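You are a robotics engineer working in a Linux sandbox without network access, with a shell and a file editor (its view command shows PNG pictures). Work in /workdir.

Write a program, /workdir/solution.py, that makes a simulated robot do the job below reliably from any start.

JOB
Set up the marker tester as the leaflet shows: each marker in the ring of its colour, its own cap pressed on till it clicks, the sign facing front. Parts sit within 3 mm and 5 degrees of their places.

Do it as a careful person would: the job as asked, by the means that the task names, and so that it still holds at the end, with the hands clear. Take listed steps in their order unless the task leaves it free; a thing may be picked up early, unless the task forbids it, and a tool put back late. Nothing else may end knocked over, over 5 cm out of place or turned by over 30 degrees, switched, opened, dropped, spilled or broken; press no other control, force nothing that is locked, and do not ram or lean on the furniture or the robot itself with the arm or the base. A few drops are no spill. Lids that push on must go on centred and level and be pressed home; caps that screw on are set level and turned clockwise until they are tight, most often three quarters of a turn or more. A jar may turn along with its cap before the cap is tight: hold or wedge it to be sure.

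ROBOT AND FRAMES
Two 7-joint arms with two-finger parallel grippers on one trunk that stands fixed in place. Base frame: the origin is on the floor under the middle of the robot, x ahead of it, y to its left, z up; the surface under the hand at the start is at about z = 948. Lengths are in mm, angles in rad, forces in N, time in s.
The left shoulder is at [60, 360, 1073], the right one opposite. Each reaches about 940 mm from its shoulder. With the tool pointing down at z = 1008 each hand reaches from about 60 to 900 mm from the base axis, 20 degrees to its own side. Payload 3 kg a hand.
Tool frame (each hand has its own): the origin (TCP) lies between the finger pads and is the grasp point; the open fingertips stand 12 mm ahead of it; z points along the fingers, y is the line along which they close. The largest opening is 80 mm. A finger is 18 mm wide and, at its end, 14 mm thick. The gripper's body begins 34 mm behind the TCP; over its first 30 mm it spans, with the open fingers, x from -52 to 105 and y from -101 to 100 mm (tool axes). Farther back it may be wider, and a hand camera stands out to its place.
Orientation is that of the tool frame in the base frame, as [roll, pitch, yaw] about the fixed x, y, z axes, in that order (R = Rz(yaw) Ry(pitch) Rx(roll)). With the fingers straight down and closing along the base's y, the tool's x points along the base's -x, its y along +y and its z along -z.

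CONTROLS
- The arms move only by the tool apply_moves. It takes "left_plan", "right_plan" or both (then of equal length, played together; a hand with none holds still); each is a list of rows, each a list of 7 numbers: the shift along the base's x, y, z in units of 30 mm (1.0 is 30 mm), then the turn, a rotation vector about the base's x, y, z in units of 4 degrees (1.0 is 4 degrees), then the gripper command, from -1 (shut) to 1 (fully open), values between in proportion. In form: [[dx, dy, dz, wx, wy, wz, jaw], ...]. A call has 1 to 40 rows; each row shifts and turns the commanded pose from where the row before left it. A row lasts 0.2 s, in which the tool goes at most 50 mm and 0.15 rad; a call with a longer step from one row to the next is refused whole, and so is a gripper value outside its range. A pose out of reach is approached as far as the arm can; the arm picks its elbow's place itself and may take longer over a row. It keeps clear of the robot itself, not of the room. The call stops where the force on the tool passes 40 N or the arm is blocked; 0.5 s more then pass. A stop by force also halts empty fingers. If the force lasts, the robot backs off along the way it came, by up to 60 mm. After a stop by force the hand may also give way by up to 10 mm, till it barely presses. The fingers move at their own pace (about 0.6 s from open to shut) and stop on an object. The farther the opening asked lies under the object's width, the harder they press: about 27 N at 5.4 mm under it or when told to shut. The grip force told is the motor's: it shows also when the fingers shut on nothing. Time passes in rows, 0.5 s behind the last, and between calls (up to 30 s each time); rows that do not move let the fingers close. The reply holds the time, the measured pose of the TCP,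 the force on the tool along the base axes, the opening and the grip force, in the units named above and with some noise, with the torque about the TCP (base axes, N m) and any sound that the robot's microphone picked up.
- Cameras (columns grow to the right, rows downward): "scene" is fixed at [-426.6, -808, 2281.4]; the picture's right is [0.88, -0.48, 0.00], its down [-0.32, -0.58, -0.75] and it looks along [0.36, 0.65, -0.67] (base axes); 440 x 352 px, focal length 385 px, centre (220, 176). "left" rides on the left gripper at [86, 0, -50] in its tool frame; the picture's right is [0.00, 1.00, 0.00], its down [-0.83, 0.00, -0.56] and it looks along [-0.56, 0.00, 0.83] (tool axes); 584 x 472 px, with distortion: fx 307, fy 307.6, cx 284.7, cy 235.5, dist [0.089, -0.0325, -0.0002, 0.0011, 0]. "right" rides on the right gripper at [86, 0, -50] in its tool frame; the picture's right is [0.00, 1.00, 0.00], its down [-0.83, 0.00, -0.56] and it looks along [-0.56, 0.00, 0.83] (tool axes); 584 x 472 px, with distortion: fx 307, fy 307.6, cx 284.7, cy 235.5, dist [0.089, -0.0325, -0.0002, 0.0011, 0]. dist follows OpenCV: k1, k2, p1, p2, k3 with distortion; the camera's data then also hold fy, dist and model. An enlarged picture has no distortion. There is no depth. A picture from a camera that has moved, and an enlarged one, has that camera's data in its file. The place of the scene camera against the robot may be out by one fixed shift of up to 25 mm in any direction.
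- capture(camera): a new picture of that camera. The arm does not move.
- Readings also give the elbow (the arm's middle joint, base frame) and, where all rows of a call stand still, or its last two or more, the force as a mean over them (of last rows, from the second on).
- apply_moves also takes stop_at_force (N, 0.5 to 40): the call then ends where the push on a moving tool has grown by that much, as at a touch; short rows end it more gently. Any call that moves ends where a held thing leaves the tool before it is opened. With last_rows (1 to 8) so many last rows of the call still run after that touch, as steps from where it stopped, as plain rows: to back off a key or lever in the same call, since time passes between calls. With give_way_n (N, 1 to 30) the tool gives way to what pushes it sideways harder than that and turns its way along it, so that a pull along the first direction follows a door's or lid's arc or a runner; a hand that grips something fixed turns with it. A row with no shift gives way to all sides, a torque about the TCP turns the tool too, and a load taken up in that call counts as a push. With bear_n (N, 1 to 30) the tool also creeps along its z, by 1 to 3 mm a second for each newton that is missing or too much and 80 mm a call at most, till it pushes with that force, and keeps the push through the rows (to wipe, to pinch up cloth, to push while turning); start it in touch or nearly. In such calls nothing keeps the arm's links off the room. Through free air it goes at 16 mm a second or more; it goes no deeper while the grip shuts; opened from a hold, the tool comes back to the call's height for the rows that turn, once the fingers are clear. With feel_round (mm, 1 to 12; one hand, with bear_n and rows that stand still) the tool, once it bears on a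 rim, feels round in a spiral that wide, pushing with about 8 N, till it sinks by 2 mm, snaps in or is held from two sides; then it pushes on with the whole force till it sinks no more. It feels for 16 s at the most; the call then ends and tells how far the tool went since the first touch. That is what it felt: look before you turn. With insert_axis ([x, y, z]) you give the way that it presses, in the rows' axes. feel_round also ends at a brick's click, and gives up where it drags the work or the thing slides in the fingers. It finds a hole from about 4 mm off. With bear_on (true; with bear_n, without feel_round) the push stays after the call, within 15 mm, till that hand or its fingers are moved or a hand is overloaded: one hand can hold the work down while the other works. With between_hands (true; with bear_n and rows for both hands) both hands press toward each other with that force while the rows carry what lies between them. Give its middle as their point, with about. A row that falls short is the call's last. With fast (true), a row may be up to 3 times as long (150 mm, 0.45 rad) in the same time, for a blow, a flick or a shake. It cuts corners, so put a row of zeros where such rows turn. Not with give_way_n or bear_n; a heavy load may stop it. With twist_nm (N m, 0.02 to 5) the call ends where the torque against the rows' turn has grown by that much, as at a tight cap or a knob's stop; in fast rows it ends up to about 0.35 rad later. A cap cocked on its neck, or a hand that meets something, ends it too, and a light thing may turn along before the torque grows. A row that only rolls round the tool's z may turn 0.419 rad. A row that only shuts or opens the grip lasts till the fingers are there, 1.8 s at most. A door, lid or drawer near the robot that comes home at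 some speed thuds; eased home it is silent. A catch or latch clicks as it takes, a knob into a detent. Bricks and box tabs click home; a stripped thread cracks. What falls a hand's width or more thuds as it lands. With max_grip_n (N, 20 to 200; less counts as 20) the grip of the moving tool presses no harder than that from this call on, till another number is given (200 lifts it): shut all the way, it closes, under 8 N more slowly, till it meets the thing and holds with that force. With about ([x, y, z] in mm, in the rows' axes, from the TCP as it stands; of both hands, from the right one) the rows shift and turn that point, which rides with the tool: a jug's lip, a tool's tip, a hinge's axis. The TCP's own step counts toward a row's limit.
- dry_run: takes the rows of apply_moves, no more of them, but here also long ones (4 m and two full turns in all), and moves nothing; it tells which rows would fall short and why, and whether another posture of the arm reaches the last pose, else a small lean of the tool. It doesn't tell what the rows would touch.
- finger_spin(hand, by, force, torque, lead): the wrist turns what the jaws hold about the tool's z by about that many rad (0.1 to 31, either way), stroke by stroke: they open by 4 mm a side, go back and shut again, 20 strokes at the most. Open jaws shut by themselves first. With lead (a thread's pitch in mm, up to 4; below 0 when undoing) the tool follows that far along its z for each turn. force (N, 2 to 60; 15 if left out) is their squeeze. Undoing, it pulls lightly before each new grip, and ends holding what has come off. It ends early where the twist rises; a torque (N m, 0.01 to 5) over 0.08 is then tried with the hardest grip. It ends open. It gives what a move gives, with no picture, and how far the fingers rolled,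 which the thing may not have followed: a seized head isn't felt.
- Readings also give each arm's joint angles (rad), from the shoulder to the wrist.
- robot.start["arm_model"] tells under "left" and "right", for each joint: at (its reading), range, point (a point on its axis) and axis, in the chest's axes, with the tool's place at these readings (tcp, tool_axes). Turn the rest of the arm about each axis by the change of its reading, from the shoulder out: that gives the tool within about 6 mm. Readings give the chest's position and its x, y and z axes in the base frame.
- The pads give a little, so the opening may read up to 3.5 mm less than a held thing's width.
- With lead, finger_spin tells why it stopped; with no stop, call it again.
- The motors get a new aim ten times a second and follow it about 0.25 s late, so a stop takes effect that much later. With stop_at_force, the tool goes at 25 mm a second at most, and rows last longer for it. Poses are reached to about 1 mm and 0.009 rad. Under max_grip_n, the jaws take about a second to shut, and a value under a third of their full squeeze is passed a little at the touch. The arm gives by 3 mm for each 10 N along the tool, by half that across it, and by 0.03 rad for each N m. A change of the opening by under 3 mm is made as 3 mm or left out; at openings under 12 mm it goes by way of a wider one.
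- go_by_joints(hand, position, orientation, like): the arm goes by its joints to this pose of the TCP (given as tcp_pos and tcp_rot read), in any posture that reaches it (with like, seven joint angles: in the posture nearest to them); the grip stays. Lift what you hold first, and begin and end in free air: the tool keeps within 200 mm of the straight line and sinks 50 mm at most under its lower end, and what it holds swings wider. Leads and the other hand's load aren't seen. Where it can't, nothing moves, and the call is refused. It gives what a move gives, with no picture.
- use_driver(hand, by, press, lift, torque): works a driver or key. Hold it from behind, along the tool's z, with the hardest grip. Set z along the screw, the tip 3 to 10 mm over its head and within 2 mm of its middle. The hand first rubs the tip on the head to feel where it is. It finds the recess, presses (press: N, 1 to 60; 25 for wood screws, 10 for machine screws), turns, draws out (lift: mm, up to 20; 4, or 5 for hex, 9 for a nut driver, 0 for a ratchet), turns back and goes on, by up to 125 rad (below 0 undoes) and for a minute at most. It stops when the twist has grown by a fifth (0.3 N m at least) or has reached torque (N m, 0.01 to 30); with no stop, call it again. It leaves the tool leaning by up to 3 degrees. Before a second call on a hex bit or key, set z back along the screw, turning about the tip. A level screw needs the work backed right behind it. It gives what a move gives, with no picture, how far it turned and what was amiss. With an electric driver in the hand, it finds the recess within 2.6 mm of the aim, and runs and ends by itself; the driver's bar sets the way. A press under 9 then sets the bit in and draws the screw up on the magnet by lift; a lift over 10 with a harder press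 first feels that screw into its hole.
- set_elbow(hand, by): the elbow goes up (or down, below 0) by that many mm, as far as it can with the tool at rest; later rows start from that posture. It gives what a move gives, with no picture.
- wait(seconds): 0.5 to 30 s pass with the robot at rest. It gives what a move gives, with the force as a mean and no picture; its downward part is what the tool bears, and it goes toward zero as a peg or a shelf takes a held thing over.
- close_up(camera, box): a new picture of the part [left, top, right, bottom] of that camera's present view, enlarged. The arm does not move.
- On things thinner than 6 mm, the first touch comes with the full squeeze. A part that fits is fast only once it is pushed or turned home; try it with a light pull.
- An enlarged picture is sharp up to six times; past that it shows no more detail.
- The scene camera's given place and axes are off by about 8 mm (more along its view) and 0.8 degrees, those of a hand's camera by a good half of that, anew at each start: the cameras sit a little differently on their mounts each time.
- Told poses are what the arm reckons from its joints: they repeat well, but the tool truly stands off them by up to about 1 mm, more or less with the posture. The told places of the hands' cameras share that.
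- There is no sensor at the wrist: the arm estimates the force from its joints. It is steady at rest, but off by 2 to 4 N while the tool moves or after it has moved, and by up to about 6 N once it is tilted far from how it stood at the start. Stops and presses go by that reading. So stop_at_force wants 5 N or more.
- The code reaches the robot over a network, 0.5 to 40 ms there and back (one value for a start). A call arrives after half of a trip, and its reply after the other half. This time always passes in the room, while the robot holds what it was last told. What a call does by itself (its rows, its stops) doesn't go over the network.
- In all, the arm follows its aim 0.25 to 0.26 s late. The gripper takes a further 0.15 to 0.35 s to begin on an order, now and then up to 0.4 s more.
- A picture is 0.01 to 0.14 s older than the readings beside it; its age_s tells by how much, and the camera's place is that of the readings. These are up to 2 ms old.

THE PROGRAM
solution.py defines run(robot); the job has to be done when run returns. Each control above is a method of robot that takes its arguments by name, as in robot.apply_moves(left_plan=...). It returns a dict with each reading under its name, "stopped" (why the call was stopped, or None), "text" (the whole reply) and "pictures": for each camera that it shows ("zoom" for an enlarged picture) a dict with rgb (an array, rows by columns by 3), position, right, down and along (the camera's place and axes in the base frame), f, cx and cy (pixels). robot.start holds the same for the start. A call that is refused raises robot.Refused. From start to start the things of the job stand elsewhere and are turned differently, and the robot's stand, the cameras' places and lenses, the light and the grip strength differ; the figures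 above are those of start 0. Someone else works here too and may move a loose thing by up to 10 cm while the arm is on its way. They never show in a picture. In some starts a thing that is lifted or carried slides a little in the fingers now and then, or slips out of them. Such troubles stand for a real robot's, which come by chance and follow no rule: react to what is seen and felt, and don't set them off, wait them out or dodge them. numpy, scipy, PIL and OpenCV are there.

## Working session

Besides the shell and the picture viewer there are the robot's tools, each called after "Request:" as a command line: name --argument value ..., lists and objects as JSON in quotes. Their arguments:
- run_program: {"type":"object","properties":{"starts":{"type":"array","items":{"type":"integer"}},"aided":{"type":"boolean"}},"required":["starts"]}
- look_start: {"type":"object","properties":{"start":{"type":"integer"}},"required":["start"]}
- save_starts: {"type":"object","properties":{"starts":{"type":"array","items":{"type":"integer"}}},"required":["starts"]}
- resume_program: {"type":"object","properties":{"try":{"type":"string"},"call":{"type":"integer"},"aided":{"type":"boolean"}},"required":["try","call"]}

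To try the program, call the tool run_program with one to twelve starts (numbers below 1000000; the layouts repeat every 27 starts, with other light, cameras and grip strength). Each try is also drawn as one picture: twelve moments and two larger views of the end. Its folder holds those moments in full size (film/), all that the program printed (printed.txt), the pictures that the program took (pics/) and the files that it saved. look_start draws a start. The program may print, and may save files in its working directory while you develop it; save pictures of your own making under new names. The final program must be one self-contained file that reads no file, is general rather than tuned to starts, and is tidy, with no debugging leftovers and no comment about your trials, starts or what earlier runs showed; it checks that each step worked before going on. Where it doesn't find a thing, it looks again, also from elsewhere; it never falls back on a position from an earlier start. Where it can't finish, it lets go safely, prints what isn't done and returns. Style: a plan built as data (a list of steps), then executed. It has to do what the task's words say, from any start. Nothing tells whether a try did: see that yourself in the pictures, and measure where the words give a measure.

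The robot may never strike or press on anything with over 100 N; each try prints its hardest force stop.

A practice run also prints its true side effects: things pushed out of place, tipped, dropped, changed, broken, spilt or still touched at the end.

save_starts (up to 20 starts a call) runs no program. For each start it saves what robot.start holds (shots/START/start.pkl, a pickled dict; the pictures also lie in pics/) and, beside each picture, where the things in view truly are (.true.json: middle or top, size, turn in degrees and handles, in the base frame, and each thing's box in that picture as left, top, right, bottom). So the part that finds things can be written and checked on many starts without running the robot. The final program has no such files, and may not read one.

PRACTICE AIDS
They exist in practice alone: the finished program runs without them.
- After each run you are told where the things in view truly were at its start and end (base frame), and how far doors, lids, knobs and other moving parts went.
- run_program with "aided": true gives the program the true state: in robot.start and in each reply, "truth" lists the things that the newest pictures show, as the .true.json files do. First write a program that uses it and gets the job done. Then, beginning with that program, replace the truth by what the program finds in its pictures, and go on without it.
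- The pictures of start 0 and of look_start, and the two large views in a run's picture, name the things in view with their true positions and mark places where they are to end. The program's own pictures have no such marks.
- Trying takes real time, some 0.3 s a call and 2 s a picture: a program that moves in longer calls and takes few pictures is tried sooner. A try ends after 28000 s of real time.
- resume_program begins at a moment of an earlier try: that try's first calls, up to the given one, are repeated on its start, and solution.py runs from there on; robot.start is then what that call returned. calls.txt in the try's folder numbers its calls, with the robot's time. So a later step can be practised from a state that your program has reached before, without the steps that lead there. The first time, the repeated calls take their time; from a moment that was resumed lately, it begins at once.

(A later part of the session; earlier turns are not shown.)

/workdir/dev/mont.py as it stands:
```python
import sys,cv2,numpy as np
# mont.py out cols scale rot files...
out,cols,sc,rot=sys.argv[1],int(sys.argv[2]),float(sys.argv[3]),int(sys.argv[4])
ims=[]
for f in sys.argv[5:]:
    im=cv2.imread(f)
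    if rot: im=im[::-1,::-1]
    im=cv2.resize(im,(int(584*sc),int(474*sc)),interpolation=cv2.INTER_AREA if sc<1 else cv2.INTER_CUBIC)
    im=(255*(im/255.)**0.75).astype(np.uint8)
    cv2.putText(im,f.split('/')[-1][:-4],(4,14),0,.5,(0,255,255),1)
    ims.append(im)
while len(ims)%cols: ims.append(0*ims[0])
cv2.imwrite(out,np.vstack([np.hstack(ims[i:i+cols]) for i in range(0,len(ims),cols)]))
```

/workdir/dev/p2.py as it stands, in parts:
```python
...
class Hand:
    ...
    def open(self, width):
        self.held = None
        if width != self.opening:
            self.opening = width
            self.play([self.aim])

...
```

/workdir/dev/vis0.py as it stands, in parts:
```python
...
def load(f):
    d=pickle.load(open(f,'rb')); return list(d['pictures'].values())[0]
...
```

View /workdir/start0/pics/000_scene.png

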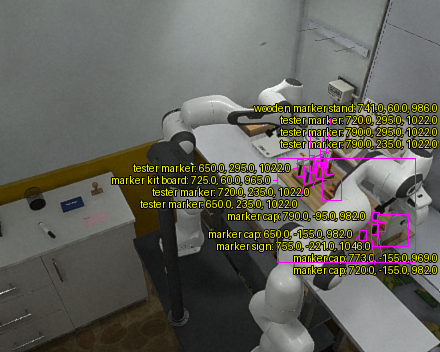

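View /workdir/start0/pics/000_left.png

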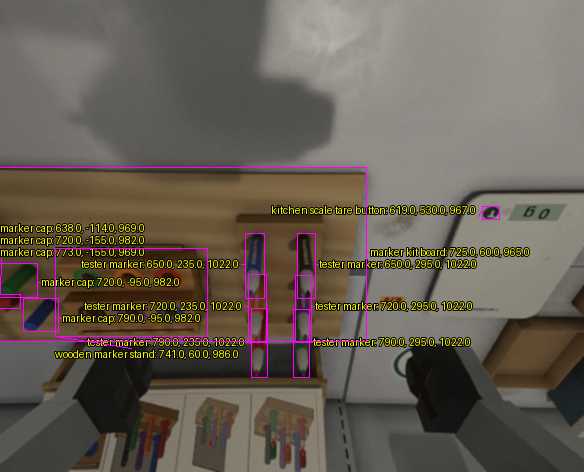

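View /workdir/start0/pics/000_right.png

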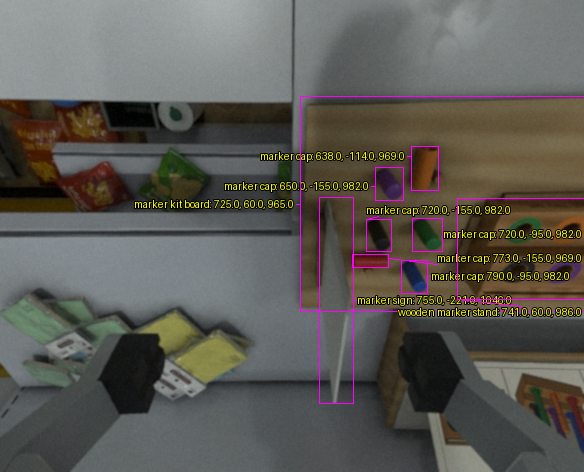

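```bash
cd /workdir; cat > dev/layouts.py <<'E'
import json,glob,pickle,numpy as np
def things(n):
    out={}
    for f in glob.glob(f'/workdir/shots/{n}/pics/*.true.json'):
        for t in json.load(open(f))['things']:
            out[(t['name'],tuple(t['centre']))]=t
    return list(out.values())
if __name__=='__main__':
    for n in range(32):
        T=things(n)
        st=[t for t in T if t['name']=='wooden marker stand'][0]
        c=np.array(st['centre']); 
        s=pickle.load(open(f'/workdir/shots/{n}/start.pkl','rb'))
        caps=[t for t in T if t['name']=='marker cap']
        print(n,c[:2],st['yaw'],'ncap',len(caps),'nm',sum(t['name']=='tester marker' for t in T),'sh',np.round(np.array(s['chest position']),0),[ (int(t['centre'][0]-c[0]),int(t['centre'][1]-c[1]),int(t['yaw']+90)) for t in caps if t['tilt']>10])
    print(s['arm_model']['left'])
    print(s.keys())
E
python3 dev/layouts.py
```

```text
0 [741.  60.] -90.0 ncap 6 nm 6 sh [  -0.    0. 1073.] [(32, -215, 90), (-103, -174, 2)]
1 [741. 160.] -90.0 ncap 6 nm 6 sh [  -0.   -0. 1073.] [(38, -230, 118), (-107, -148, 53), (36, -172, -24), (-40, -205, 221)]
2 [741.  10.] -90.0 ncap 6 nm 6 sh [   0.   -0. 1073.] [(52, -135, 141)]Traceback (most recent call last):
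  File "/workdir/dev/layouts.py", line 11, in <module>
    st=[t for t in T if t['name']=='wooden marker stand'][0]
       ~~~~~~~~~~~~~~~~~~~~~~~~~~~~~~~~~~~~~~~~~~~~~~~~~~^^^
IndexError: list index out of range
```

```bash
cd /workdir; ls runs/005_start0 runs/006_start0 runs/007_start0; cat runs/006_start0/printed.txt | head -80
```

```text
runs/005_start0:
calls.txt
cap1.pkl
cap1.png
cl0.pkl
cl0.png
cl1.pkl
cl1.png
cl2.pkl
cl2.png
cl3.pkl
cl3.png
cl4.pkl
cl4.png
cl5.pkl
cl5.png
cl6.pkl
cl6.png
cr0.pkl
cr0.png
cr1.pkl
cr1.png
cr2.pkl
cr2.png
cr3.pkl
cr3.png
cr4.pkl
cr4.png
cr5.pkl
cr5.png
film
film.png
hand1.pkl
hand1.png
hand1z.pkl
hand1z.png
hand2.pkl
hand2.png
hand2f.pkl
hand2f.png
hand2z.pkl
hand2z.png
mk1.pkl
mk1.png
mk2.pkl
mk2.png
mk3.pkl
mk3.png
pics
printed.txt
slot1.pkl
slot1.png
slot2.pkl
slot2.png
slot3.pkl
slot3.png
solution.py

runs/006_start0:
atcap.pkl
atcap.png
calls.txt
caphover.pkl
caphover.png
caphoverz.pkl
caphoverz.png
capped.pkl
capped.png
cappushed.pkl
cappushed.png
captouch.pkl
captouch.png
film
film.png
held.pkl
held.png
hover.pkl
hover.png
hoverz.pkl
hoverz.png
pics
placed.pkl
placed.png
printed.txt
solution.py

runs/007_start0:
calls.txt
capped.pkl
capped.png
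cappushed.pkl
cappushed.png
film
film.png
obs.pkl
obs.png
obs3.pkl
obs3.png
obsz.pkl
obsz.png
obsz2.pkl
obsz2.png
pics
printed.txt
signheld.pkl
signheld.png
signhover.pkl
signhover.png
signpre.pkl
signpre.png
solution.py
big 4.3 [610.0, 235.2, 1081.6] [3.135, 0.784, 3.136] F [2.2, 0.8, 2.9] o 36.1 0.0 {'stopped': None}
zero 5.0 [610.1, 234.9, 1080.9] [3.137, 0.782, 3.135] F [1.9, 0.6, 3.0] o 36.1 0.1 {'stopped': None}
zero 5.7 [610.1, 235.0, 1080.9] [3.137, 0.782, 3.135] F [2.0, 0.6, 3.0] o 36.1 0.0 {'stopped': None}
wait 7.2 [610.1, 235.0, 1080.9] [3.137, 0.782, 3.135] F [1.9, 0.6, 3.0] o 36.1 0.3 {'stopped': None}
+.5y 8.0 [610.1, 235.0, 1080.9] [3.137, 0.782, 3.135] F [2.0, 0.5, 3.0] o 36.1 0.0 {'stopped': None}
+.5y 8.7 [609.7, 235.8, 1081.1] [3.136, 0.783, 3.135] F [2.8, 0.8, 2.4] o 36.1 0.2 {'stopped': None}
+.5y 9.4 [609.8, 235.4, 1080.9] [3.136, 0.782, 3.134] F [2.2, 0.3, 2.7] o 36.1 0.0 {'stopped': None}
at 11.6 [649.5, 236.1, 1040.4] [-3.131, 0.786, -3.126] F [2.1, 0.4, 0.7] o 36.1 0.1 {'stopped': None}
grip 12.7 [649.5, 236.1, 1040.4] [-3.131, 0.786, -3.126] F [2.0, 0.1, 0.9] o 17.9 26.9 {'stopped': None}
lift 14.4 [649.7, 234.7, 1099.5] [3.141, 0.789, 3.14] F [4.1, 0.1, 0.3] o 17.9 27.0 {'stopped': None}
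hover 18.4 [753.6, 111.7, 1105.7] [3.14, 0.783, 3.138] F [0.8, 0.0, 1.0] o 17.9 26.7 {'stopped': None}
STOP stopped in row 12 (left hand): the force on the tool changed by as much as was asked; the commanded pose now lies on the row's line, as far along as the tool got
down 21.4 [753.7, 111.9, 1068.4] [-3.14, 0.789, -3.141] F [2.4, 0.5, 2.2] o 17.9 26.9 {'stopped': "stopped in row 12 (left hand): the force on the tool changed by as much as was asked; the commanded pose now lies on the row's line, as far along as the tool got", 'stopped in row 12 (left hand)': "the force on the tool changed by as much as was asked; the commanded pose now lies on the row's line, as far along as the tool got"}
open 22.9 [753.7, 111.9, 1068.4] [-3.14, 0.789, -3.141] F [2.4, 0.6, 1.8] o 33.8 0.0 {'stopped': None}
[{'name': 'tester marker', 'centre': [790.0, 235.0, 1022.0], 'size': [18.0, 18.0, 127.0], 'yaw': -90.0, 'tilt': 0, 'foot_top_z': [959.0, 1086.0]}, {'name': 'tester marker', 'centre': [720.0, 235.0, 1022.0], 'size': [18.0, 18.0, 127.0], 'yaw': -90.0, 'tilt': 0, 'foot_top_z': [959.0, 1086.0]}, {'name': 'tester marker', 'centre': [790.0, 295.0, 1022.0], 'size': [18.0, 18.0, 127.0], 'yaw': -90.0, 'tilt': 0, 'foot_top_z': [959.0, 1086.0]}, {'name': 'tester marker', 'centre': [754.0, 112.0, 1051.0], 'size': [18.0, 18.0, 127.0], 'yaw': -91.0, 'tilt': 0, 'foot_top_z': [987.0, 1114.0]}, {'name': 'tester marker', 'centre': [720.0, 295.0, 1022.0], 'size': [18.0, 18.0, 127.0], 'yaw': -90.0, 'tilt': 0, 'foot_top_z': [959.0, 1086.0]}, {'name': 'tester marker', 'centre': [650.0, 295.0, 1022.0], 'size': [18.0, 18.0, 127.0], 'yaw': -90.0, 'tilt': 0, 'foot_top_z': [959.0, 1086.0]}]
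atcap 33.2 [649.8, -155.4, 995.8] [3.142, 0.611, -2.796] F [3.0, -2.6, -1.0] o 35.6 0.1 {'stopped': None}
grip 34.4 [649.8, -155.5, 995.8] [3.142, 0.611, -2.796] F [3.0, -2.7, -1.0] o 18.7 26.7 {'stopped': None}
hover 41.0 [753.0, 111.6, 1159.4] [3.141, 0.611, -2.796] F [2.1, -2.7, -1.1] o 18.7 26.9 {'stopped': None}
STOP stopped in row 18 (right hand): the force on the tool changed by as much as was asked; the commanded pose now lies on the row's line, as far along as the tool got
touch 45.1 [752.9, 112.1, 1117.2] [-3.141, 0.613, -2.796] F [3.8, -2.4, 0.2] o 18.7 27.0 {'stopped': "stopped in row 18 (right hand): the force on the tool changed by as much as was asked; the commanded pose now lies on the row's line, as far along as the tool got", 'stopped in row 18 (right hand)': "the force on the tool changed by as much as was asked; the commanded pose now lies on the row's line, as far along as the tool got"}
push 45.9 [753.4, 111.8, 1117.1] [-3.141, 0.613, -2.796] F [3.2, -2.8, 2.1] o 18.7 27.0 {'stopped': None}
push 46.6 [753.0, 111.8, 1117.1] [-3.141, 0.614, -2.796] F [3.3, -2.9, 3.6] o 18.7 27.2 {'stopped': None}
push 47.3 [752.6, 111.8, 1117.0] [-3.141, 0.616, -2.796] F [3.4, -2.9, 5.0] o 18.7 27.4 {'stopped': None}
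push 48.0 [752.5, 111.6, 1116.9] [3.14, 0.618, -2.796] F [3.4, -2.8, 8.2] o 18.7 27.4 {'stopped': None}
push 48.7 [752.7, 111.5, 1116.9] [3.14, 0.618, -2.796] F [3.3, -2.8, 9.4] o 18.7 26.6 {'stopped': None}
push 49.4 [752.7, 111.9, 1116.8] [3.14, 0.62, -2.796] F [2.6, -2.8, 11.6] o 18.7 27.0 {'stopped': None}
push 50.1 [752.6, 111.7, 1116.7] [3.14, 0.621, -2.796] F [2.5, -2.8, 12.8] o 18.7 26.7 {'stopped': None}
time: 50.1
left_tcp_pos: [449.7, 399.1, 1250.1]
left_tcp_rot: [3.141, -0.002, -3.14]
left_contact_force: [1.4, 0.5, 0.6]
left_moment: [-0.11, 0.08, -0.07]
left_opening: 33.8
left_grip_force: 0.2
left_joint angles: [-0.473, -0.536, 0.274, 2.115, 0.138, 1.546, -0.239]
left_elbow: [-13.0, 298.1, 1385.2]
right_tcp_pos: [752.6, 111.7, 1116.7]
right_tcp_rot: [3.14, 0.621, -2.796]
right_contact_force: [2.5, -2.8, 12.8]
right_moment: [0.22, 0.33, 0.08]
right_opening: 18.7
right_grip_force: 26.7
right_joint angles: [0.513, 0.663, 0.148, 1.21, -0.375, 0.696, 0.475]
right_elbow: [278.9, -222.0, 1272.1]
right joints allow a turn about the tool's z of: [1.92, -4.363]
chest position: [-0.3, -0.0, 1073.0]
chest axes: [[1.0, 0.0, 0.0004], [0.0, 1.0, 0.0001], [-0.0004, -0.0001, 1.0]]
relax 50.9 [752.4, 111.8, 1116.8] [3.14, 0.613, -2.787] F [3.6, -2.5, 11.0] o 18.7 26.8 {'stopped': None}
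open 52.8 [752.2, 111.8, 1116.1] [3.142, 0.613, -2.787] F [3.5, -3.4, -0.7] o 33.8 0.1 {'stopped': None}
```

```bash
cd /workdir; cat > dev/layouts.py <<'E'
import json,glob,pickle,numpy as np
def things(n):
    out={}
    for f in glob.glob(f'/workdir/shots/{n}/pics/*.true.json'):
        for t in json.load(open(f))['things']:
            out[(t['name'],tuple(t['centre']))]=t
    return list(out.values())
def centre(T):
    for t in T:
        if t['name']=='wooden marker stand': return np.array(t['centre'][:2])
    for t in T:
        if t['name']=='marker kit board': return np.array(t['centre'][:2])+[16,0]
if __name__=='__main__':
    for n in range(32):
        T=things(n)
        c=centre(T)
        s=pickle.load(open(f'/workdir/shots/{n}/start.pkl','rb'))
        caps=[t for t in T if t['name']=='marker cap']
        print(n,c,'ncap',len(caps),'nm',sum(t['name']=='tester marker' for t in T),[ (int(t['centre'][0]-c[0]),int(t['centre'][1]-c[1]),int(t['yaw']+90)) for t in caps if t['tilt']>10], np.round(s['left_tcp_pos']),np.round(s['right_tcp_pos']))
    print(s['arm_model']['left'])
    print(s.keys())
E
python3 dev/layouts.py
```

```text
0 [741.  60.] ncap 6 nm 6 [(32, -215, 90), (-103, -174, 2)] [ 503.  267. 1264.] [ 588. -275. 1256.]
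1 [741. 160.] ncap 6 nm 6 [(38, -230, 118), (-107, -148, 53), (36, -172, -24), (-40, -205, 221)] [ 482.  248. 1276.] [ 479.  -75. 1306.]
2 [741.  10.] ncap 6 nm 6 [(52, -135, 141)] [ 537.  180. 1252.] [ 529. -288. 1260.]
3 None ncap 6 nm 6 [] [ 467.  267. 1316.] [ 501. -143. 1314.]
4 [741.  10.] ncap 6 nm 6 [(33, -205, 43), (-74, -201, 87)] [ 570.  159. 1217.] [ 551. -304. 1312.]
5 [741. 110.] ncap 6 nm 6 [(59, -230, 51), (66, -145, 84)] [ 490.  300. 1253.] [ 473. -110. 1307.]
6 [741.  60.] ncap 6 nm 6 [(-74, -146, 111), (-29, -137, 53), (-77, -206, -72)] [ 604.  280. 1276.] [ 570. -284. 1245.]
7 [741.  10.] ncap 6 nm 6 [(-39, -153, 109), (52, -178, 139), (-99, -195, 215)] [ 544.  184. 1230.] [ 610. -258. 1225.]
8 [741.  60.] ncap 6 nm 6 [(66, -211, 90), (-108, -197, 25)] [ 532.  245. 1317.] [ 586. -293. 1281.]
9 [741.  60.] ncap 6 nm 6 [(33, -159, 99), (-102, -197, 37), (-8, -196, -36)] [ 468.  266. 1308.] [ 563. -164. 1249.]
10 [741.  60.] ncap 6 nm 6 [(-99, -172, 128), (46, -175, 26)] [ 649.  228. 1220.] [ 502. -227. 1273.]
11 [741. 160.] ncap 6 nm 6 [(-77, -142, 125), (-33, -202, 33)] [ 438.  282. 1238.] [ 469. -124. 1268.]
12 [741.  10.] ncap 6 nm 6 [(30, -196, 17)] [ 599.  192. 1254.] [ 495. -217. 1315.]
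13 [741. 160.] ncap 6 nm 6 [(57, -170, 30), (-105, -199, 18)] [ 461.  276. 1292.] [ 589. -150. 1289.]
14 [741.  60.] ncap 6 nm 6 [(-45, -178, -65)] [ 480.  222. 1276.] [ 622. -291. 1219.]
15 [741. 160.] ncap 6 nm 6 [(-21, -137, -14)] [ 500.  356. 1254.] [ 477.  -88. 1278.]
16 [741.  60.] ncap 6 nm 6 [(-76, -171, 23)] [ 494.  244. 1234.] [ 526. -186. 1234.]
17 [741.  60.] ncap 6 nm 6 [(50, -130, 136), (-74, -205, 92)] [ 474.  220. 1282.] [ 525. -204. 1294.]
18 [741.  60.] ncap 6 nm 6 [(-35, -145, 43), (-103, -198, 241), (-33, -200, 209)] [ 489.  192. 1301.] [ 538. -222. 1235.]
19 [741. 160.] ncap 6 nm 6 [(-36, -166, 148), (-100, -232, 136)] [ 526.  349. 1314.] [ 510.  -83. 1235.]
20 [741.  10.] ncap 6 nm 6 [(-106, -169, 121), (-32, -201, 17)] [ 523.  213. 1293.] [ 579. -332. 1269.]
21 [741.  60.] ncap 6 nm 6 [(-5, -173, 48)] [ 498.  256. 1299.] [ 559. -231. 1228.]
22 [741. 110.] ncap 6 nm 6 [(-35, -201, 211)] [ 506.  279. 1264.] [ 457. -162. 1322.]
23 [741.  60.] ncap 6 nm 6 [] [ 592.  241. 1220.] [ 445. -193. 1321.]
24 [741.  10.] ncap 6 nm 6 [] [ 470.  120. 1303.] [ 565. -330. 1294.]
25 [741.  60.] ncap 6 nm 6 [] [ 551.  304. 1319.] [ 588. -212. 1273.]
26 [741.  10.] ncap 6 nm 6 [] [ 564.  212. 1319.] [ 526. -246. 1240.]
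27 [741.  60.] ncap 6 nm 6 [(32, -215, 90), (-103, -174, 2)] [ 516.  241. 1292.] [ 550. -202. 1219.]
28 [741. 160.] ncap 6 nm 6 [(38, -230, 118), (-107, -148, 53), (36, -172, -24), (-40, -205, 221)] [ 490.  267. 1266.] [ 534. -119. 1263.]
29 [741.  10.] ncap 6 nm 6 [(52, -135, 141)] [ 468.  130. 1309.] [ 456. -261. 1312.]
30 [741. 110.] ncap 6 nm 6 [] [ 534.  272. 1253.] [ 474. -106. 1305.]
31 [741.  10.] ncap 6 nm 6 [(33, -205, 43), (-74, -201, 87)] [ 588.  272. 1224.] [ 483. -249. 1236.]
{'at': [0.09547, -0.08412, 0.0672, 1.77465, 0.00541, 1.45089, 0.16179], 'range': [[-2.86234, 2.86234], [-1.72788, 1.72788], [-2.86234, 2.86234], [0.10472, 3.03687], [-2.86234, 2.86234], [-0.57596, 3.12414], [-3.64774, 2.07694]], 'point': [[60.0, 360.0, 0.0], [60.0, 360.0, 0.0], [33.6, 362.5, 314.9], [114.7, 349.2, 321.8], [500.6, 285.8, 357.8], [500.6, 285.8, 357.8], [587.5, 271.6, 250.8]], 'axis': [[0.0, 0.0, -1.0], [0.0954, 0.9954, 0.0], [0.0836, -0.008, -0.9965], [0.1617, 0.9868, 0.0056], [-0.9799, 0.1599, 0.1196], [0.1611, 0.9869, 0.0002], [0.0, -0.0002, 1.0]], 'slides': [False, False, False, False, False, False, False], 'tcp': [587.5, 271.6, 150.8], 'tool_axes': [[-1.0, 0.0, 0.0], [0.0, 1.0, 0.0002], [0.0, 0.0002, -1.0]]}
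dict_keys(['stopped', 'text', 'time', 'left_tcp_pos', 'left_tcp_rot', 'left_contact_force', 'left_moment', 'left_opening', 'left_grip_force', 'left_joint angles', 'left_elbow', 'right_tcp_pos', 'right_tcp_rot', 'right_contact_force', 'right_moment', 'right_opening', 'right_grip_force', 'right_joint angles', 'right_elbow', 'chest position', 'chest axes', 'pictures', 'arm_model'])
```

```bash
cd /workdir; python3 dev/mont.py /tmp/m.png 3 1 1 runs/007_start0/signpre.png runs/007_start0/obs.png runs/007_start0/obsz.png runs/007_start0/obs3.png runs/007_start0/signhover.png runs/005_start0/cap1.png
```

```text
(no output)
```

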